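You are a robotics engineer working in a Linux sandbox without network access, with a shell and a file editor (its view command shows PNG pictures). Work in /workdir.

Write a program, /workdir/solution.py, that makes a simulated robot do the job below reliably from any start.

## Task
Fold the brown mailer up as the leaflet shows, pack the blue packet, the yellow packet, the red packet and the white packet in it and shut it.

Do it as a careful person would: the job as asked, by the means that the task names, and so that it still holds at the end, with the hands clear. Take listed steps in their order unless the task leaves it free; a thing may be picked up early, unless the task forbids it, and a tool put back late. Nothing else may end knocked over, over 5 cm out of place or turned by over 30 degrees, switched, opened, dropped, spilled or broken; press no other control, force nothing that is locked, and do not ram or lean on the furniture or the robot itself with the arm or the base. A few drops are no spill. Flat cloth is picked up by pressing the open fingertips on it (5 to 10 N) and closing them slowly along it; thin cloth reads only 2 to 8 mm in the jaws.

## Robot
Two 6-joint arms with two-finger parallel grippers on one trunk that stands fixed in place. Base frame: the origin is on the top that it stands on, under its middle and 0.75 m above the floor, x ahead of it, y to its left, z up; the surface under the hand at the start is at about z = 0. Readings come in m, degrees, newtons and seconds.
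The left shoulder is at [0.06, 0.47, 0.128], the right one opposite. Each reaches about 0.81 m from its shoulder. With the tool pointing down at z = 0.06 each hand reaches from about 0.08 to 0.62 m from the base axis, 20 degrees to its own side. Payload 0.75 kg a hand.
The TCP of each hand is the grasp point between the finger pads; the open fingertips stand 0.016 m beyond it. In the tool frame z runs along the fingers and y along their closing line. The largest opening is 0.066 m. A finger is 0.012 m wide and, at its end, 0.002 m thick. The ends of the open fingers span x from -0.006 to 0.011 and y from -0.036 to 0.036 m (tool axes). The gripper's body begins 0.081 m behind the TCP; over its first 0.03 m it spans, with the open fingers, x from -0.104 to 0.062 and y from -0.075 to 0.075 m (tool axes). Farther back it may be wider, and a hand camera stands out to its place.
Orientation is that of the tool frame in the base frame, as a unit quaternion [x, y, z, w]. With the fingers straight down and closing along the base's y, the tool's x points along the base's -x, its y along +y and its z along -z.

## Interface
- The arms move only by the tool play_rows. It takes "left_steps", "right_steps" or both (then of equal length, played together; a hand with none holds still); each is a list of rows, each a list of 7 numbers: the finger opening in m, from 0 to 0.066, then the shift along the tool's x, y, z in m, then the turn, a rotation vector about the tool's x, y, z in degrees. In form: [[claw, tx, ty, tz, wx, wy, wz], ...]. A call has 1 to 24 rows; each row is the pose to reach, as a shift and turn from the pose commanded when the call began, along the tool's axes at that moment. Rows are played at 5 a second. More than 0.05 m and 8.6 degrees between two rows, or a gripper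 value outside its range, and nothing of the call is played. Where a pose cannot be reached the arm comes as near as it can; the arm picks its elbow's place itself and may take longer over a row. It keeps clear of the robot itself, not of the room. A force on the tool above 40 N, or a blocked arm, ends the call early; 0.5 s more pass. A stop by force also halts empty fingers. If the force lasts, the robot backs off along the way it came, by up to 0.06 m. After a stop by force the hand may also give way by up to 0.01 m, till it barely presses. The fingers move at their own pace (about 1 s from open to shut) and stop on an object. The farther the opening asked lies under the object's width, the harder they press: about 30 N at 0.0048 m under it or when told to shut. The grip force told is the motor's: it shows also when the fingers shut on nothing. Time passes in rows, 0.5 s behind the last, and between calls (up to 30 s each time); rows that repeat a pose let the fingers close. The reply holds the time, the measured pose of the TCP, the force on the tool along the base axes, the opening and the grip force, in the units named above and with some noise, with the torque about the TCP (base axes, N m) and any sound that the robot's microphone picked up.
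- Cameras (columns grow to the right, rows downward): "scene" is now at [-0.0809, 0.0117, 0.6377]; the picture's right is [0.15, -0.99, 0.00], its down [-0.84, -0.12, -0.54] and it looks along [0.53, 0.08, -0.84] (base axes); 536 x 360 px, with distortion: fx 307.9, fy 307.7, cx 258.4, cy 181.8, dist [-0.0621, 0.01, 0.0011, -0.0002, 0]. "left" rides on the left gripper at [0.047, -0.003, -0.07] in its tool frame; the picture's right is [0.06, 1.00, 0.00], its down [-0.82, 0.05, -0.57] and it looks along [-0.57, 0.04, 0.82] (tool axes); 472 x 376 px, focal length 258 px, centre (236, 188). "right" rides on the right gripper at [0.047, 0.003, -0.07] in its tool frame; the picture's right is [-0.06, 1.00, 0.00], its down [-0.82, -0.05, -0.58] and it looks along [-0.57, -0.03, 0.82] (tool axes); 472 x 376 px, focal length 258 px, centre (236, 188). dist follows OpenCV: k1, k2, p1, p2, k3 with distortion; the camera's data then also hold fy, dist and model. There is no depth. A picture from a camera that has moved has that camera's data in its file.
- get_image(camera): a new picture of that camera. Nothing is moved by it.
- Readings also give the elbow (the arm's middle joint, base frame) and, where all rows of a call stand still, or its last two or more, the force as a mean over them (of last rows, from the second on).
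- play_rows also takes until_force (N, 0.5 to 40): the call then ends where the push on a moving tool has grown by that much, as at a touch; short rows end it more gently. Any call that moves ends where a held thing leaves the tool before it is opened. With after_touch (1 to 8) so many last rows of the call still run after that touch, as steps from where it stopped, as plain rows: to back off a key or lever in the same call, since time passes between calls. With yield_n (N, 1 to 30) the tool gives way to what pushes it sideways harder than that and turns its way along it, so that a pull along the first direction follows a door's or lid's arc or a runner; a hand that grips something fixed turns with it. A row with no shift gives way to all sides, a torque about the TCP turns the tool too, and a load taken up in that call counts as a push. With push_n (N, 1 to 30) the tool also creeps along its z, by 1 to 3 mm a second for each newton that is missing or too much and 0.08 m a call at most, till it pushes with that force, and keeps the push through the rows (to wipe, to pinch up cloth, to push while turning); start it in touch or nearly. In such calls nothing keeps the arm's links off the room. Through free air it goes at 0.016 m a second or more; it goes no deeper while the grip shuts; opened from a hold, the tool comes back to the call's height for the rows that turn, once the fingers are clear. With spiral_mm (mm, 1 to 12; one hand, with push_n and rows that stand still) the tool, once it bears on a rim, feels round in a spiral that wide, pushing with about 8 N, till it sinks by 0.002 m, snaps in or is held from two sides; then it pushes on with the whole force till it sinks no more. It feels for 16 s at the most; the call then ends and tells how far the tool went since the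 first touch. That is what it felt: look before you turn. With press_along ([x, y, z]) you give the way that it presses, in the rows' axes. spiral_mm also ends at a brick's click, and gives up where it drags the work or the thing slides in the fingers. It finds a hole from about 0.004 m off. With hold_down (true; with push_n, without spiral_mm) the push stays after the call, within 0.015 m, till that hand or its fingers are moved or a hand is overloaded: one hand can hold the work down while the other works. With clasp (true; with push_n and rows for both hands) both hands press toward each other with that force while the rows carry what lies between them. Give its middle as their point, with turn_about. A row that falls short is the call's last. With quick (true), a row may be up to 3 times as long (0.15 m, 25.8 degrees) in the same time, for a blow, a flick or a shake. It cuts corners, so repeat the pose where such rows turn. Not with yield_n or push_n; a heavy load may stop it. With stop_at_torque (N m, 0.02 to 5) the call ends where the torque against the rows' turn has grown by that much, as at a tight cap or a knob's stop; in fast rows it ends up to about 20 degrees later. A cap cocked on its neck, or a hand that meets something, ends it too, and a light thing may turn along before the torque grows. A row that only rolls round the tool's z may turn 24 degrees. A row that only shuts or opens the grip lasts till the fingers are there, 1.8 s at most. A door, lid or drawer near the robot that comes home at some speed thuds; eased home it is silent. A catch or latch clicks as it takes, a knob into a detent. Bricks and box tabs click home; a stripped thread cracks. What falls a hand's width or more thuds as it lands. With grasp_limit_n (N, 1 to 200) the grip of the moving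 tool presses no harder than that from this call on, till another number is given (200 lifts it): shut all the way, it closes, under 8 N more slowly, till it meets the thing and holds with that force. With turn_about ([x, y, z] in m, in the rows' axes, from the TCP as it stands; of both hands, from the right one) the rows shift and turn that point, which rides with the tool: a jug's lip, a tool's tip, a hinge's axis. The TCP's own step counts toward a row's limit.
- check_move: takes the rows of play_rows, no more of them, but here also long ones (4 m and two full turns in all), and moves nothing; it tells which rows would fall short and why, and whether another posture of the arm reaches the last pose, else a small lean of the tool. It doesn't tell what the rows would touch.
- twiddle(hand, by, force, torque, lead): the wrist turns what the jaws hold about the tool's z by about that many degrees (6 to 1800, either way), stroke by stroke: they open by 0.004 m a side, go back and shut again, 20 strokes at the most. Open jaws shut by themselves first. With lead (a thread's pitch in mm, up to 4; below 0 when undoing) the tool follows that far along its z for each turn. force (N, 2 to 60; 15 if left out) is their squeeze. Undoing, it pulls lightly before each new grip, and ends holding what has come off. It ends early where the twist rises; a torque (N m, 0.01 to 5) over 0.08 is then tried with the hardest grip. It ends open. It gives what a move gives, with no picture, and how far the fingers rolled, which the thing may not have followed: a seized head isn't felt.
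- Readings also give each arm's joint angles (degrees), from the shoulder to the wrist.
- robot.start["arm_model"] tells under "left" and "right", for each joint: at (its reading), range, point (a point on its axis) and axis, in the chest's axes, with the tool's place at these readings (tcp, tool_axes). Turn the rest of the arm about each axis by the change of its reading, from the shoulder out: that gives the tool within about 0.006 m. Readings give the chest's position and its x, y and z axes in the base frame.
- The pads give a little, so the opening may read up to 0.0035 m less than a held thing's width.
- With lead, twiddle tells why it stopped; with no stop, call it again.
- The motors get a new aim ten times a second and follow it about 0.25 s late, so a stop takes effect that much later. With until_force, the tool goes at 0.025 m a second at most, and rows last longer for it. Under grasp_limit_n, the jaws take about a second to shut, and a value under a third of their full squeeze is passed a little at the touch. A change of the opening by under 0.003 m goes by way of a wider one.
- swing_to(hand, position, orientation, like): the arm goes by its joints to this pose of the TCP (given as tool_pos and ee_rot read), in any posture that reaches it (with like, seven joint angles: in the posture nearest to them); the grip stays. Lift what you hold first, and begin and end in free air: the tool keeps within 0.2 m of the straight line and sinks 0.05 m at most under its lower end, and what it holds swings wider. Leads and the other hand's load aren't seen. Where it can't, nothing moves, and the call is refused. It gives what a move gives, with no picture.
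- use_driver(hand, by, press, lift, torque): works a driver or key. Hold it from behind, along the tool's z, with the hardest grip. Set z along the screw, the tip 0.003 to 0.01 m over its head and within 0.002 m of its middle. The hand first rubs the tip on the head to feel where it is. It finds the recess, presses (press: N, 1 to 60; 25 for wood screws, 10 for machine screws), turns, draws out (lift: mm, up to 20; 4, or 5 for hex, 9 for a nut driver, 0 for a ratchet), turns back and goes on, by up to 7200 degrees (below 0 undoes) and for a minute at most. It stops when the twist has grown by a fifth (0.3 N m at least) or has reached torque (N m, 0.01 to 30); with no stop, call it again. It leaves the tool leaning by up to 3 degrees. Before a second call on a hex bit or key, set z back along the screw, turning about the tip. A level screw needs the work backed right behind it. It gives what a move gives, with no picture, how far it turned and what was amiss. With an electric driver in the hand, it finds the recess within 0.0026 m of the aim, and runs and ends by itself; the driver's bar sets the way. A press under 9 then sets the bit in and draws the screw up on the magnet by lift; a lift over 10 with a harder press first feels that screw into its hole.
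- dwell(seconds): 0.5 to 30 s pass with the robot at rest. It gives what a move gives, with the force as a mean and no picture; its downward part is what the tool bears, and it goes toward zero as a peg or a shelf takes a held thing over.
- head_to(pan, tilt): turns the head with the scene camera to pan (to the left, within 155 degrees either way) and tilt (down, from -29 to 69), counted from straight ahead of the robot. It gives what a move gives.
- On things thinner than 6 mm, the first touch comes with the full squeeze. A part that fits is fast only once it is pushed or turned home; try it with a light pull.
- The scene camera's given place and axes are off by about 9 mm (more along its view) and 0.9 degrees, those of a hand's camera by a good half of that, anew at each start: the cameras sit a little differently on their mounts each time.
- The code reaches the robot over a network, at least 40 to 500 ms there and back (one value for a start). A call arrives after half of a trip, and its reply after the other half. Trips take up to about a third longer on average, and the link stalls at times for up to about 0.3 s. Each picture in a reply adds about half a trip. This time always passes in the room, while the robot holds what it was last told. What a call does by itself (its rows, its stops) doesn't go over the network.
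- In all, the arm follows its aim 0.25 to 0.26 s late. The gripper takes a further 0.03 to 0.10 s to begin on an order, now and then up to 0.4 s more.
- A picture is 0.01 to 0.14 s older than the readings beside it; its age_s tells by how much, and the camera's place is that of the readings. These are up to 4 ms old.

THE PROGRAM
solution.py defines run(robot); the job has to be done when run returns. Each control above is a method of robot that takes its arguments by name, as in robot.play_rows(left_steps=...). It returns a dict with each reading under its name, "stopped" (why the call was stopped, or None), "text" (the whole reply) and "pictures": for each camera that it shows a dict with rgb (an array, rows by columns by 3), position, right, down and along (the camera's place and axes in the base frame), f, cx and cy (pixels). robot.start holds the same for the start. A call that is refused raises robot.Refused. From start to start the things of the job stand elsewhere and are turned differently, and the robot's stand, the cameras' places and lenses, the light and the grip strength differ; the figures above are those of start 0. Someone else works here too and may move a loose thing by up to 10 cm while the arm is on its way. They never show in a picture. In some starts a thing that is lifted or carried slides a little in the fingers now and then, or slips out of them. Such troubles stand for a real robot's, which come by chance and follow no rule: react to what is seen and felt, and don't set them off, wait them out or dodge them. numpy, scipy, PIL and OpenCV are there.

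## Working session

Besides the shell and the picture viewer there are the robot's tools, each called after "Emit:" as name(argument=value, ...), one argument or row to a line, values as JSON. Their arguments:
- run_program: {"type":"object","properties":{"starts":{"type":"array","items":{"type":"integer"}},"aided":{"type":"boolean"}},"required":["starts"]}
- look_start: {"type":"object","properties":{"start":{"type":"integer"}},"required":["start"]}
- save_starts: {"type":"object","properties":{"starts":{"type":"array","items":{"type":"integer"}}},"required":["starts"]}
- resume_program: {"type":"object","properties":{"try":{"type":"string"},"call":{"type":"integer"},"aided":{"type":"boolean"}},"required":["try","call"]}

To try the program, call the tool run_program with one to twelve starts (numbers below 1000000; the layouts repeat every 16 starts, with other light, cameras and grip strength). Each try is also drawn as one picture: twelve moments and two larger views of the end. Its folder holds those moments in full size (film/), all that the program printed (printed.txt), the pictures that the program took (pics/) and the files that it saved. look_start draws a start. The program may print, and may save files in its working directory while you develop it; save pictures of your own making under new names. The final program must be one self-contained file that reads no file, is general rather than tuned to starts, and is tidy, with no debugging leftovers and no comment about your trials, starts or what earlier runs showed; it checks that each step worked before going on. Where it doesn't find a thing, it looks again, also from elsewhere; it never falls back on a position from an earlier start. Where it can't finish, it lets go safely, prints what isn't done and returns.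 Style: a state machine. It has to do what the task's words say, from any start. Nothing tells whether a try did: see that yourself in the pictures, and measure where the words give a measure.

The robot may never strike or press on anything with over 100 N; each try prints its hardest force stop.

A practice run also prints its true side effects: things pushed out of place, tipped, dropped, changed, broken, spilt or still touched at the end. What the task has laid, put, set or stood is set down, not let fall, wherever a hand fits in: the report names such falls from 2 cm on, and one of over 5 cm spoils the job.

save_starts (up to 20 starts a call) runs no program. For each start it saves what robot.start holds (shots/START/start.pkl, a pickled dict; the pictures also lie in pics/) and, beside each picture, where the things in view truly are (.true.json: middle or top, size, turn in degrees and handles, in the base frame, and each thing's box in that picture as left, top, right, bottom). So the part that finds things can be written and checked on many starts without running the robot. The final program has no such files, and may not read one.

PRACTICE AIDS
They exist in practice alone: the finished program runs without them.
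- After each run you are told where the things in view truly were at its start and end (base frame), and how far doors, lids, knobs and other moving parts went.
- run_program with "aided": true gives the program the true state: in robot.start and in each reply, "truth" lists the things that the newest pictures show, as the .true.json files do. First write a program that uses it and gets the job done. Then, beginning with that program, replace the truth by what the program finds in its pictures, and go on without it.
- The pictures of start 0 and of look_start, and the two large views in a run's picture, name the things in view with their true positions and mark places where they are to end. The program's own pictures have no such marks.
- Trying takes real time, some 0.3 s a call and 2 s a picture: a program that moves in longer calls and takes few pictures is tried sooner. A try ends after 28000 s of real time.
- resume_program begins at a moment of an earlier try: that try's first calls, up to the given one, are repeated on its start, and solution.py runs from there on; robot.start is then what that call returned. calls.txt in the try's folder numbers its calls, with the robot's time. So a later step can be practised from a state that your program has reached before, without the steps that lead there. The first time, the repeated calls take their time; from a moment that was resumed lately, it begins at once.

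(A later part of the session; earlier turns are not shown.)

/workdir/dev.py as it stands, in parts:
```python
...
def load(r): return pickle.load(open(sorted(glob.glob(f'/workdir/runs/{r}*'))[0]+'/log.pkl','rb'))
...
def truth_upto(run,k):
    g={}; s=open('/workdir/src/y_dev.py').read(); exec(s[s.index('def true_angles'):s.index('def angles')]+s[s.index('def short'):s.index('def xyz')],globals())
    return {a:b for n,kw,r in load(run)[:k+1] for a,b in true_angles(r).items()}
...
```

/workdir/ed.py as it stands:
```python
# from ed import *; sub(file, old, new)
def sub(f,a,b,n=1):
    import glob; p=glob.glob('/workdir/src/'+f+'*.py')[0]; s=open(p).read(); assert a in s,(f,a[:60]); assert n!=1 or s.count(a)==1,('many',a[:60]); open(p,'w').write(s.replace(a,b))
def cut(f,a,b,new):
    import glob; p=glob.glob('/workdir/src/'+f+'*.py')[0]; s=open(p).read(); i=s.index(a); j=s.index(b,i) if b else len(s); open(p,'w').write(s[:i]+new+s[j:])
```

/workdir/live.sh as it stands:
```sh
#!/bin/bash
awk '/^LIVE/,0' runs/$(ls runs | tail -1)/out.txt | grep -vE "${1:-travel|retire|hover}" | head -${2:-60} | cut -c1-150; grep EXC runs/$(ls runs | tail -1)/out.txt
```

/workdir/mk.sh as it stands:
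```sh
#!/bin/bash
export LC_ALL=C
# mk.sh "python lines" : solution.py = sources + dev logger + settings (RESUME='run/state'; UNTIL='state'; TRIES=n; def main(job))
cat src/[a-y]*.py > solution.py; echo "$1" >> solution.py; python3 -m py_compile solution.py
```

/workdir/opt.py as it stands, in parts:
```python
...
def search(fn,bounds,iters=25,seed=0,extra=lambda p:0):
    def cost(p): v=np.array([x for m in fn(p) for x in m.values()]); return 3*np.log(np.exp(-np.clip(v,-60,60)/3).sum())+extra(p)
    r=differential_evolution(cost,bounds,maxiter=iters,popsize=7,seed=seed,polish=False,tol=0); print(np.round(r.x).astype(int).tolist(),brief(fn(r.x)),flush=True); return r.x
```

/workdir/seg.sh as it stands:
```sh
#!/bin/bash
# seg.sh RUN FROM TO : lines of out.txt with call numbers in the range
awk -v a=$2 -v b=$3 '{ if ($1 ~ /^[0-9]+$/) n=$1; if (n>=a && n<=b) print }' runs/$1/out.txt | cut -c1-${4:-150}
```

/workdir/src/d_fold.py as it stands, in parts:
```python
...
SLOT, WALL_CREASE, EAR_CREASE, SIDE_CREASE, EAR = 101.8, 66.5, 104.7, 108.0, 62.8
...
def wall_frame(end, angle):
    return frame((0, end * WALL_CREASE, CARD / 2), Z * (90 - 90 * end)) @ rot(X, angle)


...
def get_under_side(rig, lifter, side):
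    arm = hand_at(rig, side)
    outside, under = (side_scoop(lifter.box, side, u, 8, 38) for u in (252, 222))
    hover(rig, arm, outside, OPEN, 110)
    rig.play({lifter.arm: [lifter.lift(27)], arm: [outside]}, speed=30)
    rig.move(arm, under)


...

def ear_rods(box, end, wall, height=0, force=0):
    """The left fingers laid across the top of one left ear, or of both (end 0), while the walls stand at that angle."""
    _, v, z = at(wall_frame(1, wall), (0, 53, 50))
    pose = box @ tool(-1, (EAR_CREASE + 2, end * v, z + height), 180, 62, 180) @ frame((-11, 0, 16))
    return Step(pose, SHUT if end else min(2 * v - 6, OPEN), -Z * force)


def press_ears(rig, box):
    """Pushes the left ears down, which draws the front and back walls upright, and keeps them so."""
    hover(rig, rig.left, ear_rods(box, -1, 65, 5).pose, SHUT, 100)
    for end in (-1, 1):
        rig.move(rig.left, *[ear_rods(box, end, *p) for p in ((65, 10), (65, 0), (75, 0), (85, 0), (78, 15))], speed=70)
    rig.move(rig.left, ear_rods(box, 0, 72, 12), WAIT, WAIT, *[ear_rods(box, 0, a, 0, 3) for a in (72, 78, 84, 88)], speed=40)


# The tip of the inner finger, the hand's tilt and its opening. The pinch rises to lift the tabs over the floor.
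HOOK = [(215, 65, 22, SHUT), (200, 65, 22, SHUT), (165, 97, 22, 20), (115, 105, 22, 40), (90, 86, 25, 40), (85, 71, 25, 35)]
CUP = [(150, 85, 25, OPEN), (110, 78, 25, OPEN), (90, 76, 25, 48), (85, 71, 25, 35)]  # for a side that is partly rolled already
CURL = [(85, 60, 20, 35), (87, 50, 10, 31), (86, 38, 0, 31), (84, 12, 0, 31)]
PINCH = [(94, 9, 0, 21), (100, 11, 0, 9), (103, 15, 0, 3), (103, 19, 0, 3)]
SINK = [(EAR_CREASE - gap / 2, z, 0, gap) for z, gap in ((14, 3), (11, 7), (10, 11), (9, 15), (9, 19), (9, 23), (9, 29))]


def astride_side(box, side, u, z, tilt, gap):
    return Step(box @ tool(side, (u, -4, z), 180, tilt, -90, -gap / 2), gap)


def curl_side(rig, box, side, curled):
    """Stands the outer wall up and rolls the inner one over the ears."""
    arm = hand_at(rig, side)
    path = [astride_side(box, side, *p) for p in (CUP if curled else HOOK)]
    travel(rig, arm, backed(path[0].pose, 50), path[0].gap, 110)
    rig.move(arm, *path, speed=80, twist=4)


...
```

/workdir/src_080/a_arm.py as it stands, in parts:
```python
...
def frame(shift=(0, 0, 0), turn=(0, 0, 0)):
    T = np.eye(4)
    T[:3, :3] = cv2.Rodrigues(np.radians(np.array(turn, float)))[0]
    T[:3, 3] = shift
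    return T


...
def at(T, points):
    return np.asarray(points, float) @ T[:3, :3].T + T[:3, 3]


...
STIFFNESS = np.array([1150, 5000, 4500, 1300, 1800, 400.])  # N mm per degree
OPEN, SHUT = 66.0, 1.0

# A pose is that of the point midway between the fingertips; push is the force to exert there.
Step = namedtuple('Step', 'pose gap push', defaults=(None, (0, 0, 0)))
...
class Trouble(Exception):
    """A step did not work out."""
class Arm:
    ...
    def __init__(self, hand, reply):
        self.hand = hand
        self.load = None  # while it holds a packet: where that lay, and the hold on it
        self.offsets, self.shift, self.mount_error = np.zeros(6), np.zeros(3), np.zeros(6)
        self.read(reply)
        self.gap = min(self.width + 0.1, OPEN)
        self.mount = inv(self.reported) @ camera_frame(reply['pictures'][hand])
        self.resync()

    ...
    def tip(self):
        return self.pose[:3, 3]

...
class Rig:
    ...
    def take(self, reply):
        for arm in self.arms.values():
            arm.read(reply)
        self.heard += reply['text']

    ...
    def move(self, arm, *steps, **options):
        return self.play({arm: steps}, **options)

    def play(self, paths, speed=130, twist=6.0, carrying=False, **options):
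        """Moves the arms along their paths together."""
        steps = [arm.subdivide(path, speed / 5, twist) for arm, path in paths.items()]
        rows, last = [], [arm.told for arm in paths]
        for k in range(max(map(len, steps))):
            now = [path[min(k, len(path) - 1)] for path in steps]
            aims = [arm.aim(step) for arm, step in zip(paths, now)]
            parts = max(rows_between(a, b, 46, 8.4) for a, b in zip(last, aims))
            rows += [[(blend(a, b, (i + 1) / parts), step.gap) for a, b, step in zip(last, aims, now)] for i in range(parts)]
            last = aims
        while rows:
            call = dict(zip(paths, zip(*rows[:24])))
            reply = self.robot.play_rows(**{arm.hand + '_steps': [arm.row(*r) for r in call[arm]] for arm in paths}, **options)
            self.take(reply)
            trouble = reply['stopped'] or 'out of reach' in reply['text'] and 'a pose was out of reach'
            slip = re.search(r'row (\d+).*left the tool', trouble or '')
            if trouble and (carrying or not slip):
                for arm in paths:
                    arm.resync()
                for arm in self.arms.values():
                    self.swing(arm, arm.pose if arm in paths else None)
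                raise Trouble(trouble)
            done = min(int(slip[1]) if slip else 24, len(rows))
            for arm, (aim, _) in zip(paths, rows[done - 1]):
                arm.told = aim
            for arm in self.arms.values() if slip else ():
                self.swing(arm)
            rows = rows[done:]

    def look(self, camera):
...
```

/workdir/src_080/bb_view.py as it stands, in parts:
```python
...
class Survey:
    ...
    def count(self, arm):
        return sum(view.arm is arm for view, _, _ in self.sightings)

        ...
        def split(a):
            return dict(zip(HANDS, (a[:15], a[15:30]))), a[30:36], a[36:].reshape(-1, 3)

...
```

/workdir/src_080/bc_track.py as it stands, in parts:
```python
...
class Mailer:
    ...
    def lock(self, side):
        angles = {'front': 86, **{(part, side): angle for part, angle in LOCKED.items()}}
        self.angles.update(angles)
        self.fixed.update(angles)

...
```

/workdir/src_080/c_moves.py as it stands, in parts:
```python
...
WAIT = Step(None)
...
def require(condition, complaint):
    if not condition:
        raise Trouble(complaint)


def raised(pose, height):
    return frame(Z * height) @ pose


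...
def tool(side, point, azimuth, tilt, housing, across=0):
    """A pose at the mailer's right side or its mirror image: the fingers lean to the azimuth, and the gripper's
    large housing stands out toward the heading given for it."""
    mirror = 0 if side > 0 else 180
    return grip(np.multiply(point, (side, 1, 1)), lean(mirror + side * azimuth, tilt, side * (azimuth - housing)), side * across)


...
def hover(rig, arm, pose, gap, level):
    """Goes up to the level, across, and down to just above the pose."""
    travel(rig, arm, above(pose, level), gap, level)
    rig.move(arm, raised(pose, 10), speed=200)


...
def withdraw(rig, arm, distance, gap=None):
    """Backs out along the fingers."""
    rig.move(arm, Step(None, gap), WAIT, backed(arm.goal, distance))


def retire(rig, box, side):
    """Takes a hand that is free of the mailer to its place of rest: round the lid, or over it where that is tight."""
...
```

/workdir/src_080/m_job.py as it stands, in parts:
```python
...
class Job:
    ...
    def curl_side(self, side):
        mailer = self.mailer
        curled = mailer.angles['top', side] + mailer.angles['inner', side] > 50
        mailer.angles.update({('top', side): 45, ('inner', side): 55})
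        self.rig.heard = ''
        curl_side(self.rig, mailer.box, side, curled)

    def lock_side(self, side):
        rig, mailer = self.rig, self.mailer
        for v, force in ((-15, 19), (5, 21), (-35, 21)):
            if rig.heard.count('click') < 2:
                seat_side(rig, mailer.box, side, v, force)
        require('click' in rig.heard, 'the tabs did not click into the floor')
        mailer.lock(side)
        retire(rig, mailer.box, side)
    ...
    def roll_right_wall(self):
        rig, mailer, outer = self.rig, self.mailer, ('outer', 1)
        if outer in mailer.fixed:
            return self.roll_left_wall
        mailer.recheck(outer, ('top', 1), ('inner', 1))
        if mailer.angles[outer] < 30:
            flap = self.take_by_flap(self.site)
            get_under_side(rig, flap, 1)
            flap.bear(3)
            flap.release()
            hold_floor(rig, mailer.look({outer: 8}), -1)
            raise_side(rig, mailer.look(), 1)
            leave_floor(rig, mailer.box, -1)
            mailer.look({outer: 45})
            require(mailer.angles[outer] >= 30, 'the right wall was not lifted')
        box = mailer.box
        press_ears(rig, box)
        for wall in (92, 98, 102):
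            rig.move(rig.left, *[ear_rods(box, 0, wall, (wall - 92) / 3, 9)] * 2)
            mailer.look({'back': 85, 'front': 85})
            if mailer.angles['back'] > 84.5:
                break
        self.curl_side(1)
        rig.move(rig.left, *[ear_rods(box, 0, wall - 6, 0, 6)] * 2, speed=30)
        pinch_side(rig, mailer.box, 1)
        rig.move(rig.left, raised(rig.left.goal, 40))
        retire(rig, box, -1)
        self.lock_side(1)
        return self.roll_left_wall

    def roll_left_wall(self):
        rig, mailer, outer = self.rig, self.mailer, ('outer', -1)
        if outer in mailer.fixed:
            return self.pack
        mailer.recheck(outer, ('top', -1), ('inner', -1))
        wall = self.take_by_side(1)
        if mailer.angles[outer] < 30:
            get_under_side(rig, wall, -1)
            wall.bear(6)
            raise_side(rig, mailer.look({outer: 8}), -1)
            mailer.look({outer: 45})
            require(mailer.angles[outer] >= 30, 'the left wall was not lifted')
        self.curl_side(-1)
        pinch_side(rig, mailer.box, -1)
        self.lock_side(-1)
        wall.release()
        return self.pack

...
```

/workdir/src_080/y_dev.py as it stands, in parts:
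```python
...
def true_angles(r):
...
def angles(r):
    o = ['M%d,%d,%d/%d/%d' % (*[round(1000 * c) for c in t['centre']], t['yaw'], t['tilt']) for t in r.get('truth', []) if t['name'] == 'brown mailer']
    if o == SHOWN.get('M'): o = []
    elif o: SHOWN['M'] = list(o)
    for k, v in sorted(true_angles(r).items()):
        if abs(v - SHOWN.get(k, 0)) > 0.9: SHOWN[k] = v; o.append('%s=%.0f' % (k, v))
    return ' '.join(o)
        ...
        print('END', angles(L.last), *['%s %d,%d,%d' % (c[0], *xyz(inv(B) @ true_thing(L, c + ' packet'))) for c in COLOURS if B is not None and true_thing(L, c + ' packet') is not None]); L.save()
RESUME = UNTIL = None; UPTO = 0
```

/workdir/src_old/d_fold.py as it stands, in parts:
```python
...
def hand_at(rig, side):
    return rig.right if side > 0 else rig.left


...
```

```bash
cd /workdir && cat > tab.py <<'E'
import sys,re,glob
for d in sorted(sum([glob.glob(f'runs/{p}_*') for p in sys.argv[1:]],[])):
    A={}; out=[]
    for l in open(d+'/out.txt'):
        if 'LOOK' in l or 'INSPECT' in l:
            if 'LOOK roll_right' in l and out and out[-1][0]=='R': out.append('e'+re.search(r'err (\S+)',l)[1].split(',')[0])
            continue
        for k,v in re.findall(r'(\w+)=(-?\d+)',l): A[k]=int(v)
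        m=re.match(r'(\d+)\s+\.(\S+) (\w)',l)
        if not m: continue
        f=m[2]; s=m[3]
        if f=='hover<press_ears': out.append('\n   %s:%d/%d'%(m[1],A['bw'],A['fw']))
        if f=='press_ears': out.append('%d/%d'%(A['bw'],A['fw']))
        if f=='roll_right_wall': out.append('R%d/%d'%(A['bw'],A['fw']))
        if f in('curl_side','pinch_side','roll_side','seat_side'): 
            t='%s%s%d,%d'%(s,f[0],A[s+'wt'],A[s+'iw'])
            if s=='l' and not any('\n   L' in o for o in out): out.append('\n   L%d/%d'%(A['bw'],A['fw']))
            if t!=out[-1]: out.append(t)
    print(d[5:],*out)
E
python3 tab.py 075 080
```

```text
075_start0 
   314:63/70 63/76 72/76 77/76 81/82 R83/85 e-1.9 R86/88 e-1.9 rr98,16 rr73,107 rr77,102 R84/88 rs80,99 
   L84/84 lr88,30 lr71,109 lr73,106 ls85,94
075_start10
075_start11 
   283:65/68 65/77 73/77 77/79 80/84 R82/87 e2.3 R85/90 e2.3 R85/90 rr68,49 rr68,111 rr65,103 R73/77 rs43,71 rs38,60 rs37,60 rs36,56 rs36,54 
   319:72/76 72/77 72/77 78/77 80/82 R83/85 e2.2 R85/88 e2.1 rr18,95 
   346:73/76 73/77 73/77 73/77 76/82 R80/86 e1.9 R82/88 e2.3 R85/92 rr24,76
075_start6 
   371:66/72 66/78 74/78 81/78 84/82 R86/86 e-0.9 rr98,16 rr69,110 rr77,103 R86/84 rs80,99 
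   L84/84 lr88,28 lr70,110 lr71,95 ls50,69 ls48,59 ls51,71 ls48,59 ls51,71 ls48,59 lr50,68 lr62,59
075_start7 
   331:65/71 65/77 72/77 78/78 81/84 R81/84 e-8.0 R86/89 e-7.6 rr98,17 rr71,104 R73/77 rs47,63 rs47,59 rs46,66 rs46,59 rs45,67 rs45,59 
   366:72/77 72/77 72/77 79/79 82/84 R82/84 e-8.5 R88/90 e-8.2 rr28,84 
   395:72/77 72/77 72/77 74/77 78/83 R78/83 e-8.8 R83/89 e-8.6 R84/90 rr43,80 rr47,91
075_start8 
   352:65/71 65/78 72/78 79/83 83/87 R83/87 e-3.5 R87/92 e-3.8 rr69,49 rr69,112 rr63,104 R72/78 rs43,72 rs38,60 rs37,59 rs35,56 
   387:71/77 71/78 73/78 78/78 81/83 R81/83 e-3.7 R86/89 e-3.5 rr25,93 
   416:63/78 63/78 73/78 82/80 86/85 rr38,89 rr38,101
080_start10 
   342:63/68 63/77 72/77 77/78 R80/83 e4.1 R86/89 e3.3 rc70,11 R84/84 rp85,75 rp69,111 rp69,101 R72/77 rs37,73 rs39,62 rs45,69 rs44,62 rs41,72 
   378:72/76 72/76 72/76 80/81 R82/83 e3.5 R87/90 e3.7 rc44,62 R83/83 rp61,100 rp64,115 rp67,103 R73/77 rs36,75 rs37,66 rs38,74 
   410:72/76 72/76 72/76 74/76 R77/82 e3.4 R82/88 e3.8 R82/88 e3.9 rc43,66 R81/87 rp56,102 rp60,120 rp62,107 R72/77 rs37,73 rs37,70 rs36,75 rs36,70 rs37,74 rs37,70
080_start12 
   299:64/72 64/78 72/78 78/84 R82/88 e-6.0 R86/92 e-6.0 rc68,13 R84/88 rp88,72 rp69,111 rp72,107 R84/89 rs78,101 rs80,99 
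   L84/84 lc69,12 lp89,74 lp69,111 lp71,108 ls80,99
080_start2 
   304:65/71 65/78 73/78 81/82 R83/85 e5.5 R88/92 e5.5 rc68,13 R84/85 rp89,71 rp69,111 rp74,105 R85/87 rs80,99 
   L84/84 lc68,12 lp89,72 lp69,111 lp71,108 ls81,98
080_start3 
   267:67/67 67/78 74/78 79/88 R82/92 e-4.3 R73/92 e-4.5 R73/92 e-4.2 rc43,41 R73/92 rp20,98 
   291:65/78 65/78 74/78 79/78 R82/83 e-4.3 R87/90 e-4.1 rc26,67 R82/83 rp41,118 rp57,122 rp51,119 R73/78 rs32,80 rs30,68 rs32,84 rs30,68
080_start5 
   284:64/71 64/76 72/76 77/79 R81/83 e-4.6 R86/90 e-4.6 rc68,12 R84/84 rp89,72 rp69,111 rp72,108 R84/85 rs76,103 rs78,102 rs80,99 
   L84/84 lc68,12 lp88,75 lp70,110 lp73,106 ls80,99
080_start9 
   338:63/71 63/77 73/77 79/80 R82/84 e-2.0 R87/91 e-1.9 rc69,12 R84/85 rp89,73 rp69,111 rp69,103 R72/77 rs43,68 rs43,62 rs42,69 rs42,62 rs40,72 rs40,62 
   373:73/77 73/77 73/77 80/80 R83/85 e-1.5 R89/91 e-1.5 rc45,62 R83/84 rp69,94 rp69,112 rp69,102 R72/77 rs40,70 rs40,65 rs40,72 rs40,65 rs39,73 rs39,65 
   408:73/77 73/77 73/77 79/77 R82/82 e-1.6 R87/89 e-1.4 rc45,65 R82/82 rp63,98 rp66,114 rp67,103 R73/77 rs38,72 rs38,67 rs41,71 rs41,67 rs38,74 rs38,67
```

```bash
cd /workdir && grep -A3 "^HOOK" src_080/d_fold.py; cat > ex/b1.py <<'E'
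TRIES=1; RESUME='080_start10/roll_right_wall'; UPTO=350; UNTIL='roll_left_wall'
E
grep -A2 "^HOOK" src_080/d_fold.py >> ex/b1.py; cat >> ex/b1.py <<'E'
def pinch_side(rig, box, side):
    arm = hand_at(rig, side)
    rig.move(arm, *[astride_side(box, side, *p) for p in CURL], speed=40, twist=4)
    rig.move(arm, *[astride_side(box, side, *p) for p in PINCH], WAIT, speed=25, twist=4)
    def st(z, gap, f): return astride_side(box, side, EAR_CREASE - gap / 2, z, 0, gap)._replace(push=-Z * f)
    for z, gap, f in ((15, 3, 0), (15, 3, 10), (15, 3, 18), (15, 3, 18)):
        rig.move(arm, *[st(z, gap, f)] * 6, speed=25); print('   ', rig.robot.last['right_grip_force'], true_angles(rig.robot.last).get('rwt'), arm.tip[2])
    for lim in (20, 16, 13, 10):
        rig.move(arm, *[st(15, 3, 18)] * 6, speed=25, grasp_limit_n=lim); print('   ', lim, rig.robot.last['right_grip_force'], true_angles(rig.robot.last).get('rwt'), arm.tip[2])
    rig.move(arm, *[astride_side(box, side, *p) for p in SINK[1:] for _ in range(3)], speed=25, grasp_limit_n=200)
    withdraw(rig, arm, 80, 50)
    raise Halt
E
./mk.sh "$(cat ex/b1.py)"; grep -n "" runs/080_start10/calls.txt | sed -n 349,353p
```

```text
HOOK = [(215, 65, 22, SHUT), (200, 65, 22, SHUT), (165, 97, 22, 20), (110, 110, 22, 45), (80, 100, 25, 55), (62, 74, 25, 58)]
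CUP = [(150, 85, 25, OPEN), (110, 78, 25, OPEN), (80, 76, 25, OPEN), (62, 74, 25, 58)]  # for a side that is partly rolled already
CURL = [(66, 45, 10, 51), (76, 24, 0, 42), (84, 11, 0, 32)]
PINCH = [(94, 9, 0, 21), (100, 11, 0, 9), (103, 15, 0, 3), (103, 19, 0, 3)]
349:349 864.7 s get_image
350:350 878.5 s play_rows
351:351 882.2 s play_rows
352:352 883.3 s play_rows
353:353 885.8 s play_rows
```

Emit:
resume_program(
  try="080_start10",
  call=350,
  aided=true,
)

```text
start 10: the program ran to its end; ended at 941 s after 15 calls; force stops 0; side effects: sample box left front ear is still touched; sample box left back ear is still touched; picture: runs/082_start10/film.png
truly, at the start (base frame, m): brown mailer middle [0.07, 0.288, 0.002], turned -78.0 degrees; blue packet middle [0.463, 0.284, 0.008], turned 138.0 degrees; brown mailer inside top [0.074, 0.289, 0.003], turned -78.0 degrees; yellow packet middle [0.101, -0.052, 0.008], turned -168.0 degrees; red packet middle [0.348, -0.103, 0.008], turned 82.0 degrees; white packet middle [0.489, 0.156, 0.008], turned 58.0 degrees; brown mailer right back ear middle [0.193, 0.177, 0.002], turned to 0.0 degrees (shut 90.0, open 0.0); brown mailer right inner wall middle [0.114, 0.084, 0.002], turned to 0.0 degrees (shut 90.0, open 0.0); brown mailer right lid wing middle [0.287, 0.211, 0.002], turned to 0.0 degrees (shut 90.0, open 0.0); brown mailer right wall top middle [0.107, 0.117, 0.002], turned to 0.0 degrees (shut 90.0, open 0.0); brown mailer right outer wall middle [0.099, 0.151, 0.002], turned to 0.0 degrees (shut 90.0, open 0.0); brown mailer left lid wing middle [0.237, 0.447, 0.002], turned to 0.0 degrees (shut 90.0, open 0.0); leaflet middle [0.538, -0.119, 0.133], turned -90.0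 degrees; brown mailer tuck flap middle [0.351, 0.348, 0.002], turned to -0.0 degrees (shut 90.0, open 0.0); wide steel spring middle [0.2, -0.235, 0.01], turned -70.0 degrees; teal dryer arm middle [0.475, 0.548, 0.008], turned -173.0 degrees
truly, at the end (base frame, m): brown mailer middle [0.245, 0.09, 0.002], turned -89.0 degrees; blue packet middle [0.44, 0.475, 0.008], turned -180.0 degrees; brown mailer inside top [0.249, 0.09, 0.003], turned -89.0 degrees; red packet middle [0.539, 0.48, 0.008], turned 72.0 degrees; white packet middle [0.486, 0.401, 0.008], turned -9.0 degrees; brown mailer right wall top middle [0.246, -0.016, 0.065], turned to 79.4 degrees (shut 90.0, open 0.0); brown mailer left front ear middle [0.203, 0.204, 0.034], turned to 70.6 degrees (shut 90.0, open 0.0); brown mailer left back ear middle [0.283, 0.198, 0.034], turned to 83.2 degrees (shut 90.0, open 0.0); brown mailer right inner wall middle [0.246, -0.012, 0.035], turned to 99.9 degrees (shut 90.0, open 0.0); brown mailer right outer wall middle [0.246, -0.019, 0.033], turned to 89.6 degrees (shut 90.0, open 0.0); brown mailer left outer wall middle [0.243, 0.23, 0.002], turned to 0.7 degrees (shut 90.0, open 0.0); brown mailer right back ear middle [0.286, -0.015, 0.034], turned to 89.6 degrees (shut 90.0, open 0.0); brown mailer right lid wing middle [0.325, -0.03, 0.13], turned to 0.1 degrees (shut 90.0, open 0.0); brown mailer left wall top middle [0.243, 0.264, 0.002], turned to 0.2 degrees (shut 90.0, open 0.0); brown mailer left lid wing middle [0.322, 0.211, 0.13], turned to 0.4 degrees (shut 90.0, open 0.0); brown mailer front wall middle [0.176, 0.089, 0.033], turned to 85.9 degrees (shut 90.0, open 0.0)
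truly, parts that move: brown mailer right back ear turns from 90 (shut) to 0 (open) degrees: 0 at the start, 0 to 90 on the way, 89.6 at the end; brown mailer right inner wall turns from 90 (shut) to 0 (open) degrees: 0 at the start, 0 to 109.2 on the way, 99.9 at the end; brown mailer right lid wing turns from 90 (shut) to 0 (open) degrees: 0 at the start, 0 to 0.1 on the way, 0.1 at the end; brown mailer right wall top turns from 90 (shut) to 0 (open) degrees: 0 at the start, 0 to 89.1 on the way, 79.4 at the end; brown mailer right outer wall turns from 90 (shut) to 0 (open) degrees: 0 at the start, 0 to 90.4 on the way, 89.6 at the end; brown mailer left lid wing turns from 90 (shut) to 0 (open) degrees: 0 at the start, 0 to 0.5 on the way, 0.4 at the end; brown mailer tuck flap turns from 90 (shut) to 0 (open) degrees: -0 at the start, -0 to -0 on the way, -0 at the end; brown mailer left front ear turns from 90 (shut) to 0 (open) degrees: 74.6 at the start, 70.6 to 74.6 on the way, 70.6 at the end
```

```bash
cd /workdir && ./live.sh
```

```text
LIVE
351  .curl_side r e3,0,0 F-4,-10,2 w58.3 M245,88,2/-89/0 bw=87 fw=90 lbe=86 lfe=73 rbe=90 rfe=90 riw=11 row=90 rwt=71
352  .roll_right_wall l e-1,0,1 F-1,1,4 w22.3 bw=84 fw=84 lbe=85 lfe=71
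353  .pinch_side r e-1,1,2 F0,3,6 w32.5 bw=85 riw=70 rwt=89
354  .pinch_side r e1,-1,-1 F3,5,-9 w8.1 M245,90,4/-89/1 bw=84 fw=86 lfe=73 riw=109 rwt=71
355  .pinch_side r e0,-1,-1 F1,3,4 w8.1 M245,90,3/-89/1 lfe=72
    33.1 71.6 14.349336590465033
356  .pinch_side r e-0,-1,-3 F-3,-6,11 w8.1 M245,90,2/-89/0 bw=85 lbe=83 lfe=71 riw=108 rwt=72
    32.2 72.2 12.126161077350151
357  .pinch_side r e-0,-1,-3 F2,6,20 w8.1 
    32.8 72.3 12.025395058645717
358  .pinch_side r e-0,-1,-3 F2,6,19 w8.1 
    32.8 72.4 12.025395058645717
359  .pinch_side r e-0,-1,-3 F2,7,19 w8.4 riw=106 rwt=74
    20 20.4 73.7 11.926956020498995
360  .pinch_side r e-0,-1,-3 F2,6,18 w8.4 riw=104 rwt=76
    16 16.9 75.9 11.628280652522154
361  .pinch_side r e-0,-1,-4 F2,7,18 w8.7 riw=102 rwt=79
    13 13.2 78.6 11.228317919312008
TEXT 362 ['heard: click, click']
362  .pinch_side r e-0,-1,-5 F2,8,15 w8.7 riw=100 rwt=80
    10 10.7 80.2 9.515508325460463
363  .pinch_side r e-0,-1,-2 F-0,-0,3 w28.7 
364  .withdraw<pinch_side r e0,-2,1 F0,3,-6 w49.6 
END M245,90,2/-89/0 bw=85 fw=86 lbe=83 lfe=71 rbe=90 rfe=90 riw=100 row=90 rwt=79 b -381,201,-91 y -382,108,124 r -384,300,160 w -306,246,80
```

```bash
cd /workdir; cat > b.py <<'E'
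from dev import *
import sys
truth_upto('080_start2',1)
for run in sys.argv[1:]:
    last={}; o=[]
    for k,(n,kw,r) in enumerate(load(run)):
        A=true_angles(r)
        for key in('rwt','lwt'):
            if key in A and (A[key]>65 and abs(A[key]-last.get(key,0))>0.35): last[key]=A[key]; o.append('%d:%s%.1f'%(k,key[0],A[key]))
        if 'click' in r['text']: o.append('CLICK%d'%r['text'].count('click'))
    print(run,*o)
E
python3 b.py 080_start2 080_start5 080_start12 075_start0 073_start1 073_start4; cat src/f_lid.py
```

```text
# ---------------------------------------------------------------- the lid

WALL, LID, WING_CREASE = 62.9, 129.6, 96.8


def lid_frame(wall, lid):
    """At the lid's hinge: y runs along the lid and z out of its inner face."""
    return wall_frame(1, wall) @ frame(Y * WALL, X * lid)


def fold_wing(rig, box, side, hinge):
    """Sweeps the wing round with one finger and pinches it against the lid, so that it stays square."""
    def fingers(u, ahead, gap, push=0 * Z):
        lid = box @ hinge
        return Step(lid @ rot(X, -90) @ tool(side, (u, gap / 2 - ahead, 64), 180, 70, 180), gap, lid[:3, :3] @ (push * (side, 1, 1)))

    def sweep(angle, load=1):
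        u, _, ahead = at(rot(Y, -angle), (np.interp(angle, (50, 140), (47, 40)), 0, -3))
        ahead += load * np.interp(angle, (0, 15, 70, 120), (8, 15, 12, 2))
        push = load * np.interp(angle, (60, 120, 160), (2.2, 3, 0)) * rot(Y, -angle)[:3, 2]
        return fingers(WING_CREASE + u, ahead, ahead + np.interp(angle, (60, 110, 180), (9, 3, -1)), push)

    arm = hand_at(rig, side)
    travel(rig, arm, fingers(185, -18, 14).pose, 14, 120)
    rig.move(arm, fingers(143, -18, 14), *[sweep(a) for a in np.linspace(0, 45, 4)], speed=80)
    rig.move(arm, *[sweep(a) for a in np.linspace(60, 120, 5)], speed=80)
    rig.move(arm, *[sweep(a) for a in np.linspace(130, 180, 6)], WAIT, speed=60)
    rig.move(arm, *[sweep(a, 0) for a in np.linspace(165, 85, 6)], fingers(165, 40, 48))


def crease_flap(rig, box, hinge, start):
    """Takes the tuck flap in the left hand and bends it forward."""
    def hold(angle):
        return box @ hinge @ rot(X, -angle / 30) @ frame(Y * LID, X * (angle - 90)) @ tool(-1, (30, 0, 14), 180, 35, 180)

    arm = rig.left
    travel(rig, arm, backed(hold(start), 85), 50, 280)
    rig.move(arm, hold(start), Step(None, 0), WAIT, WAIT)
    require(0.8 < arm.width < 6, 'the left hand missed the tuck flap')
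    rig.move(arm, *[hold(a) for a in np.linspace(start + 10, 120, 12)], twist=5)
    rig.move(arm, *[hold(a) for a in (100, 80, 60)])
    withdraw(rig, arm, 80, 30)


def back_up(rig, box, wall):
    """Sets the right fingertips behind the back wall, so that the mailer cannot slide away."""
    pose = box @ tool(1, at(wall_frame(1, wall), (55, 42, -5)), 212, 54, 184)
    away = frame(8 * box[:3, 1]) @ pose
    travel(rig, rig.right, frame(100 * box[:3, 0] + 50 * Z) @ away, SHUT, 100)
    rig.move(rig.right, away)
    rig.move(rig.right, pose, speed=40)


# The lid's and the flap's angle, and how far the hand that leads them leans forward.
TUCK = np.array([(2, 80, 16), (14, 90, 22), (26, 96, 27), (38, 101, 30), (50, 106, 34), (60, 108, 40), (72, 105, 48)])


def tuck_flap(rig, box, wall, lid, flap):
    """One finger bends the flap and leads it into the box; the other keeps the lid from staying behind."""
    def fingers(lid, flap, tilt, off=0, force=3):
        F = lid_frame(np.interp(lid, (2, 26), (wall, 90)), lid) @ frame(Y * LID, X * flap)
        pose = frame(at(F, (-35, 35 + lid / 18, -2.5 - off)), X * tilt) @ tool(-1, (0, 22, 0), 180, 20, 180)
        return Step(box @ pose, 44, force * (box @ F)[:3, 2])

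    arm = rig.left
    first = [np.interp(lid, TUCK[:, 0], column) for column in TUCK.T]
    travel(rig, arm, fingers(lid, flap, first[2] - 6, 45).pose, 44, 260)
    rig.move(arm, fingers(lid, flap, first[2] - 6, 0, 0))
    for stage in [first, *TUCK[TUCK[:, 0] > first[0]]]:
        rig.move(arm, fingers(*stage), speed=60)


def press_lid(rig, box):
    """Takes the leading finger off the flap and pushes the lid home with the one that lies on it."""
    def finger(lid, tilt, gap, force=2):
        pose = frame(at(lid_frame(90, lid), (-35, 104, -2)), X * tilt) @ tool(-1, (0, -gap / 2, 0), 180, 20, 180)
        return Step(box @ pose, gap, -Z * force)

    rig.move(rig.left, finger(74, 34, 44), finger(76, 20, 44), finger(79, 15, OPEN), speed=50, twist=4)
    rig.move(rig.left, finger(84, 15, OPEN), finger(90, 15, OPEN), finger(91, 15, OPEN, 6), WAIT, speed=25)
    rig.move(rig.left, raised(rig.left.goal, 70))Traceback (most recent call last):
  File "/workdir/b.py", line 7, in <module>
    A=true_angles(r)
      ^^^^^^^^^^^
NameError: name 'true_angles' is not defined
```

```bash
cd /workdir && sed -i 's/A=true_angles(r)/A=sys.modules["dev"].true_angles(r)/' b.py; python3 b.py 080_start2 080_start5 080_start12 075_start0 073_start1 073_start4; grep -v travel runs/080_start2/out.txt | sed -n '/STATE roll_left_wall/,/STATE pack/p' | tail -12 | cut -c1-150;  sed -n '/STATE fold_left_wing/,$p' runs/080_start2/out.txt | grep -E "wt=|STATE|ow=" | cut -c1-150
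```

```text
080_start2 313:r68.1 314:r68.7 315:r88.7 316:r69.2 317:r74.0 324:r80.2 CLICK2 336:r79.8 345:l67.9 346:l89.4 347:r80.3 347:l68.9 348:r79.7 348:l71.2 352:l81.1 CLICK2 356:r79.0 448:r78.6 452:r78.0 477:r77.6 480:l80.7 483:l79.9
080_start5 293:r68.5 294:r69.0 295:r88.6 296:r69.0 297:r71.6 304:r76.5 305:r77.5 308:r80.2 CLICK2 324:r79.8 329:l68.0 330:l88.5 331:l69.9 332:l72.6 336:l80.3 CLICK2 340:r78.7 483:r78.1 499:r77.4 514:l79.3 527:r76.8 529:l78.7
080_start12 308:r67.8 310:r88.1 311:r69.0 312:r72.4 319:r78.1 320:r80.1 CLICK2 327:r79.6 340:r79.2 340:l69.4 341:l88.9 342:l69.4 343:r78.8 343:l71.4 347:l79.8 CLICK2 351:r78.0 470:r77.5 486:r77.1 501:l79.1 514:r76.7 516:l78.6
075_start0 325:r98.5 326:r72.7 327:r77.3 328:r77.7 329:r78.4 334:r80.1 CLICK2 340:r80.5 355:l88.2 356:r81.2 356:l70.9 357:l72.7 360:l73.1 361:l85.2 CLICK2 362:l85.8 467:r81.7 492:l84.5 505:r82.3 507:l83.9
073_start1 302:r93.9 303:r72.2 304:r75.3 305:r75.7 306:r76.4 311:r79.4 CLICK2 317:r79.9 330:l89.2 331:r80.7 331:l70.3 332:l72.6 334:l73.0 336:l84.2 CLICK2 337:l84.8 340:r80.2 440:r80.7 472:l84.4 477:l83.2 492:l82.8
073_start4 319:r99.3 320:r70.3 321:r77.4 322:r77.9 323:r78.6 328:r80.6 CLICK2 334:r81.1 347:l90.1 348:l70.2 349:l73.0 351:l73.5 353:l80.8 CLICK2 487:r81.8 540:r82.6 542:l80.2
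346  .pinch_side l e1,-2,1 F-0,-3,6 w31.7 lbe=90 lfe=90 liw=72 low=89 lwt=89
347  .pinch_side l e1,1,-2 F1,-1,-10 w8.4 M231,84,4/-91/1 liw=111 low=90 lwt=69
348  .pinch_side l e1,1,-2 F1,-1,3 w29.4 M230,84,2/-91/0 liw=108 lwt=71
349  .withdraw<pinch_side l e2,-0,0 F1,-2,-7 w50.4 
351  .hover<seat_side l e1,-0,1 F2,-1,5 w5.0 
TEXT 352 ['heard: click, click']
352  .seat_side l e1,-1,1 F2,-4,31 w5.3 liw=98 lwt=81
353  .seat_side l e-0,1,0 F-0,-1,-6 w5.0 
354  .retire l e2,0,-0 F5,-6,-2 w5.0 
356  .withdraw<release r e-1,1,2 F1,1,-7 w40.3 rwt=79
357  .retire r e1,0,0 F4,12,-0 w40.3 
358 STATE pack call 358 M230,84,2/-91/0 row=90 rwt=79
440 STATE fold_left_wing call 440 M230,84,2/-91/0 lwt=81 rwt=79
442  .travel<__init__ r e-1,-2,-1 F-3,-12,-1 w35.9 bw=84 fw=84 rbe=90 rfe=90 riw=100 row=90
452  .withdraw<release r e1,-1,0 F1,3,-6 w40.3 rwt=78
455 STATE fold_tuck_flap call 455 M231,86,2/-91/0 llw=92 lwt=81 rwt=78
457  .travel<__init__ r e-1,-2,-0 F-2,-13,-2 w36.3 bw=87 fw=84 l=-1 rbe=90 rfe=90 riw=101 row=90
471 LOOK fold_tuck_flap q243 236,86,-90 err 5.5,-0.7,0.2 rwt=85(78)
471 STATE fold_right_wing call 471 M231,87,2/-91/0 llw=92 lwt=81 rwt=78
472 LOOK recheck q241 236,86,-90 err 5.5,-0.6,0.2 rwt=85(78)
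473  .travel<__init__ l e0,-1,2 F-2,6,0 w36.3 bw=87 fw=84 l=-1 lbe=90 lfe=90 liw=98 low=90 tf=58
475 LOOK bring q204 236,86,-90 err 5.5,-0.9,0.3 rwt=85(78)
483  .withdraw<release l e2,-1,1 F1,-1,-7 w40.3 lwt=80
486 LOOK fold_wing q243 237,86,-90 err 5.7,-1.5,-0.8 rwt=85(78)
486 STATE shut_lid call 486 M232,88,2/-90/0 llw=92 lwt=80 rlw=94 rwt=78
487 LOOK shut_lid q244 237,86,-90 err 5.7,-1.6,-0.7 rwt=85(78)
488  .travel<back_up r e-0,-0,-1 F-10,-7,1 w0.0 bw=88 fw=84 l=-1 rbe=90 rfe=90 riw=102 row=90 tf=58
491 LOOK shut_lid q207 237,86,-90 err 5.6,-1.2,-0.4 rwt=85(78)
507  .travel<retire r e1,0,1 F3,1,-6 w0.0 lbe=90 liw=100 low=90
END M237,87,2/-93/0 bw=91 lwt=80 rbe=90 row=90 rwt=78 b -40,30,-179 y 40,32,0 r -36,-22,1 w 39,-19,1
```

```bash
cd /workdir && cat > e1.py <<'E'
from ed import *
sub('a_',"""    def play(self, paths, speed=130, twist=6.0, carrying=False, **options):
        \"\"\"Moves the arms along their paths together.\"\"\"
""","""    def play(self, paths, speed=130, twist=6.0, carrying=False, squeeze=FULL_SQUEEZE):
        \"\"\"Moves the arms along their paths together.\"\"\"
        options = {'grasp_limit_n': squeeze} if any(arm.squeeze != squeeze for arm in paths) else {}
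""")
sub('a_',"""            self.take(reply)
            trouble =""","""            self.take(reply)
            for arm in paths:
                arm.squeeze = squeeze
            trouble =""")
sub('a_',"OPEN, SHUT = 66.0, 1.0\n","OPEN, SHUT, FULL_SQUEEZE = 66.0, 1.0, 200\n")
sub('a_',"        self.hand = hand\n","        self.hand, self.squeeze = hand, FULL_SQUEEZE\n")
sub('y_',"RESUME = UNTIL = None","Arm.squeeze = 200\nRESUME = UNTIL = None")
cut('d_','def ear_rods','# The tip of the inner','''def ear_rods(box, end, wall, height=0, force=0):
    """The left fingers laid across the top of one left ear, or of both (end 0), while the walls stand at that angle."""
    _, v, z = at(wall_frame(1, wall), (0, 53, 50))
    middle = end * v if end else np.interp(wall, (72, 86), (2.5, 0))
    pose = box @ tool(-1, (EAR_CREASE + 2, middle, z + height), 180, 62, 180) @ frame((-11, 0, 16))
    return Step(pose, SHUT if end else min(2 * v - 6, OPEN), -Z * force)


def press_ears(rig, box):
    """Pushes the left ears down, which draws the front and back walls upright, and keeps them so."""
    hover(rig, rig.left, ear_rods(box, -1, 65, 5).pose, SHUT, 100)
    for end in (-1, 1):
        rig.move(rig.left, *[ear_rods(box, end, *p) for p in ((65, 10), (65, 0), (75, 0), (85, 0), (78, 15))], speed=70)
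    rig.move(rig.left, ear_rods(box, 0, 72, 12), WAIT, WAIT, *[ear_rods(box, 0, a, 0, 9) for a in (72, 72, 72, 76, 80, 84)], speed=40)


def square_ears(rig, box):
    """Nudges the left ears back in, so that they do not stand over the outer wall."""
    outside, inside = (box @ tool(-1, (u, 0, 28), 180, 30, 180) for u in (150, 97))
    hover(rig, rig.left, outside, 40, 110)
    rig.move(rig.left, outside, inside, WAIT, outside)


''')
cut('d_','SINK = ','\n\ndef astride','')
cut('d_','def astride_side','def curl_side','''def astride_side(box, side, u, z, tilt, gap, force=0):
    return Step(box @ tool(side, (u, -4, z), 180, tilt, -90, -gap / 2), gap, -Z * force)


''')
cut('d_','def pinch_side',None,'''def pinch_side(rig, box, side):
    """Pinches the inner wall against the outer one and strokes it down with a light grip, till its tabs click home."""
    def fingers(z, gap, force=0):
        return astride_side(box, side, EAR_CREASE - gap / 2, z, 0, gap, force)

    arm = hand_at(rig, side)
    rig.move(arm, *[astride_side(box, side, *p) for p in CURL], speed=40, twist=4)
    for _ in range(6):
        rig.move(arm, *[astride_side(box, side, *p) for p in PINCH], WAIT, speed=25, twist=4)
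        if arm.width < 10:
            rig.move(arm, fingers(15, 3), *[fingers(15, 3, 18)] * 2, speed=25)
            rig.move(arm, *[fingers(15, 3, 18)] * 4, *[fingers(13, 3, 18)] * 3, speed=5, squeeze=12)
            rig.move(arm, fingers(12, 3), fingers(12, 9), fingers(12, 15), fingers(14, 22), fingers(48, 22), speed=60, squeeze=12)
            rig.move(arm, *[fingers(48, 3)] * 4, fingers(48, 3, 22), *[fingers(43, 3, 22)] * 3, speed=8, squeeze=16)
            rig.move(arm, fingers(40, 3), fingers(40, 22), WAIT, squeeze=16)
            if 'click' in rig.heard:
                return withdraw(rig, arm, 50, 40)
    raise Trouble('the tabs did not click into the floor')
''')
cut('m_',"        self.rig.heard = ''\n        curl_side","    def fold_wing",'''        curl_side(self.rig, mailer.box, side, curled)

    def lock_side(self, side):
        pinch_side(self.rig, self.mailer.box, side)
        self.rig.heard = ''
        self.mailer.lock(side)
        retire(self.rig, self.mailer.box, side)

''')
cut('m_',"        for wall in (92, 98, 102):","        return self.roll_left_wall\n\n    def roll_left",'''        for wall in (87, 91, 95, 98):
            rig.move(rig.left, *[ear_rods(box, 0, wall, 0, 9)] * 2)
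            mailer.look({'back': 85, 'front': 85})
            if mailer.angles['back'] > 84.5:
                break
        require(mailer.angles['back'] > 82, 'the back wall did not come upright')
        self.curl_side(1)
        rig.move(rig.left, *[ear_rods(box, 0, wall - 5, 0, 6)] * 2, speed=30)
        self.lock_side(1)
        rig.move(rig.left, raised(rig.left.goal, 40))
        retire(rig, box, -1)
''')
sub('m_',"""        pinch_side(rig, mailer.box, -1)
""","")
sub('m_',"""            get_under_side(rig, wall, -1)
""","""            square_ears(rig, mailer.box)
            get_under_side(rig, wall, -1)
""")
E
python3 e1.py; sed -n '/^# The tip/,/^def curl/p' src/d_fold.py; ./seg.sh 080_start3 264 272; ./mk.sh "TRIES=1; RESUME='080_start3/roll_right_wall'; UPTO=269; UNTIL='pack'"
```

```text
# The tip of the inner finger, the hand's tilt and its opening. The pinch rises to lift the tabs over the floor.
HOOK = [(215, 65, 22, SHUT), (200, 65, 22, SHUT), (165, 97, 22, 20), (115, 105, 22, 40), (90, 86, 25, 40), (85, 71, 25, 35)]
CUP = [(150, 85, 25, OPEN), (110, 78, 25, OPEN), (90, 76, 25, 48), (85, 71, 25, 35)]  # for a side that is partly rolled already
CURL = [(85, 60, 20, 35), (87, 50, 10, 31), (86, 38, 0, 31), (84, 12, 0, 31)]
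PINCH = [(94, 9, 0, 21), (100, 11, 0, 9), (103, 15, 0, 3), (103, 19, 0, 3)]


def astride_side(box, side, u, z, tilt, gap, force=0):
    return Step(box @ tool(side, (u, -4, z), 180, tilt, -90, -gap / 2), gap, -Z * force)


def curl_side(rig, box, side, curled):
264  .travel<retire l e-1,-0,1 F-7,1,-7 w0.0 
265 LOOK roll_right_wall q267 246,88,-89 err -4.8,-2.5,-0.7 lfe=88(79)
266  .travel<hover l e-2,-0,-1 F2,-1,4 w0.0 
267  .hover<press_ears l e-1,-1,-1 F0,-2,5 w0.0 
268  .press_ears l e-2,-1,-1 F5,-3,-6 w0.0 fw=78 lfe=78
269  .press_ears l e-1,-0,0 F-2,-1,-8 w0.0 bw=74
270  .press_ears l e-3,-1,1 F2,0,12 w29.4 bw=79 fw=88 lbe=90 lfe=80
271  .roll_right_wall l e-3,-1,2 F1,-1,19 w22.7 bw=82 fw=92 low=0
272 LOOK roll_right_wall q232 246,88,-89 err -4.3,-2.9,-0.6 lfe=88(80)
```

Emit:
resume_program(
  try="080_start3",
  call=269,
  aided=true,
)

```text
start 3: the program ran to its end; ended at 802 s after 14 calls; force stops 1, the hardest at 40 N; side effects: none; picture: runs/083_start3/film.png
truly, at the start (base frame, m): brown mailer middle [0.18, 0.286, 0.002], turned -74.0 degrees; blue packet middle [0.576, 0.231, 0.008], turned 8.0 degrees; brown mailer inside top [0.184, 0.287, 0.003], turned -74.0 degrees; yellow packet middle [0.363, 0.071, 0.008], turned 23.0 degrees; red packet middle [0.555, 0.342, 0.008], turned -81.0 degrees; white packet middle [0.375, -0.059, 0.008], turned -82.0 degrees; leaflet middle [0.494, -0.56, 0.133], turned -90.0 degrees; large grey hook middle [0.301, -0.376, 0.005], turned -10.0 degrees; brown mailer back wall middle [0.275, 0.312, 0.002], turned to -0.0 degrees (shut 90.0, open 0.0); brown mailer lid middle [0.368, 0.338, 0.002], turned to -0.0 degrees (shut 90.0, open 0.0); white neck cover middle [0.275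, -0.26, 0.007], turned -78.0 degrees; brown mailer left lid wing middle [0.337, 0.454, 0.002], turned to 0.0 degrees (shut 90.0, open 0.0); brown mailer left back ear middle [0.237, 0.442, 0.002], turned to 0.0 degrees (shut 90.0, open 0.0); brown mailer right lid wing middle [0.401, 0.222, 0.002], turned to 0.0 degrees (shut 90.0, open 0.0); brown mailer right back ear middle [0.31, 0.182, 0.002], turned to 0.0 degrees (shut 90.0, open 0.0); brown mailer tuck flap middle [0.457, 0.363, 0.002], turned to -0.0 degrees (shut 90.0, open 0.0)
truly, at the end (base frame, m): brown mailer middle [0.251, 0.09, 0.002], turned -89.0 degrees; blue packet middle [0.576, 0.231, 0.008], turned 8.0 degrees; brown mailer inside top [0.255, 0.09, 0.003], turned -89.0 degrees; yellow packet middle [0.498, 0.5, 0.008], turned 74.0 degrees; red packet middle [0.555, 0.342, 0.008], turned -81.0 degrees; white packet middle [0.413, 0.481, 0.008], turned 37.0 degrees; white neck cover middle [0.275, -0.26, 0.007], turned -78.0 degrees; brown mailer right inner wall middle [0.253, -0.092, 0.07], turned to 1.3 degrees (shut 90.0, open 0.0); wide steel spring middle [0.2, -0.235, 0.01], turned -70.0 degrees; black grip pad middle [0.195, -0.305, 0.004], turned -105.0 degrees; brown mailer left lid wing middle [0.355, 0.212, 0.125], turned to 0.7 degrees (shut 90.0, open 0.0); large grey hook middle [0.301, -0.376, 0.005], turned -10.0 degrees; brown mailer right wall top middle [0.253, -0.068, 0.046], turned to 1.3 degrees (shut 90.0, open 0.0); brown mailer right lid wing middle [0.358, -0.029, 0.125], turned to 0.1 degrees (shut 90.0, open 0.0); brown mailer left inner wall middle [0.249, 0.299, 0.002], turned to 0.2 degrees (shut 90.0, open 0.0); brown mailer left wall top middle [0.25, 0.265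, 0.002], turned to 0.3 degrees (shut 90.0, open 0.0)
truly, parts that move: brown mailer back wall turns from 90 (shut) to 0 (open) degrees: -0 at the start, -0.5 to 140.7 on the way, 72.9 at the end; brown mailer lid turns from 90 (shut) to 0 (open) degrees: -0 at the start, -0.8 to 0.9 on the way, -0.6 at the end; brown mailer left lid wing turns from 90 (shut) to 0 (open) degrees: 0 at the start, 0 to 0.9 on the way, 0.7 at the end; brown mailer left back ear turns from 90 (shut) to 0 (open) degrees: 0 at the start, -1.1 to 169.5 on the way, 88.3 at the end; brown mailer right lid wing turns from 90 (shut) to 0 (open) degrees: 0 at the start, 0 to 0.1 on the way, 0.1 at the end; brown mailer right back ear turns from 90 (shut) to 0 (open) degrees: 0 at the start, -32.9 to 164.9 on the way, 85.5 at the end; brown mailer tuck flap turns from 90 (shut) to 0 (open) degrees: -0 at the start, -2.3 to 0.8 on the way, -1.4 at the end; brown mailer left outer wall turns from 90 (shut) to 0 (open) degrees: 0 at the start, 0 to 1 on the way, 0 at the end
```

```bash
cd /workdir && ./live.sh
```

```text
LIVE
269  .press_ears l e-1,-0,0 F-2,-1,-8 w0.0 bw=74
270  .press_ears l e-4,1,-2 F-2,2,16 w37.8 bw=82 fw=90 lbe=89 lfe=79
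271  .roll_right_wall l e-4,0,-2 F2,0,15 w32.8 bw=84 fw=92 lfe=80 low=0
272 LOOK roll_right_wall q227 246,88,-89 err -4.4,-2.9,-0.6 lfe=88(81)
273  .roll_right_wall l e-6,-1,2 F-6,7,25 w26.3 bw=73 lbe=88 lfe=82
274 LOOK roll_right_wall q265 246,87,-89 err -4.4,-3.0,-0.6
275  .roll_right_wall l e-9,-3,5 F-9,12,35 w19.6 lfe=83
276 LOOK roll_right_wall q265 246,87,-89 err -4.2,-2.3,-0.6
STOP 277 stopped in row 2 (left hand): the force on the tool passed its limit at 40 N (the readings are from after the stop); the commanded pose is no
279  .roll_right_wall l e0,-0,1 F-0,-2,3 w14.6 M251,90,2/-89/0 fw=90
roll right wall: stopped in row 2 (left hand): the force on the tool passed its limit at 40 N (the readings are from after the stop); the commanded po
280  .withdraw<let_go l e0,-0,0 F8,-2,-4 w34.7 fw=78 lfe=74
Not done: "roll right wall" and the steps after it. Packed: nothing.
END M251,90,2/-89/0 riw=1 rwt=1 b -135,327,97 y -405,254,163 r -246,308,8 w -388,168,126
```

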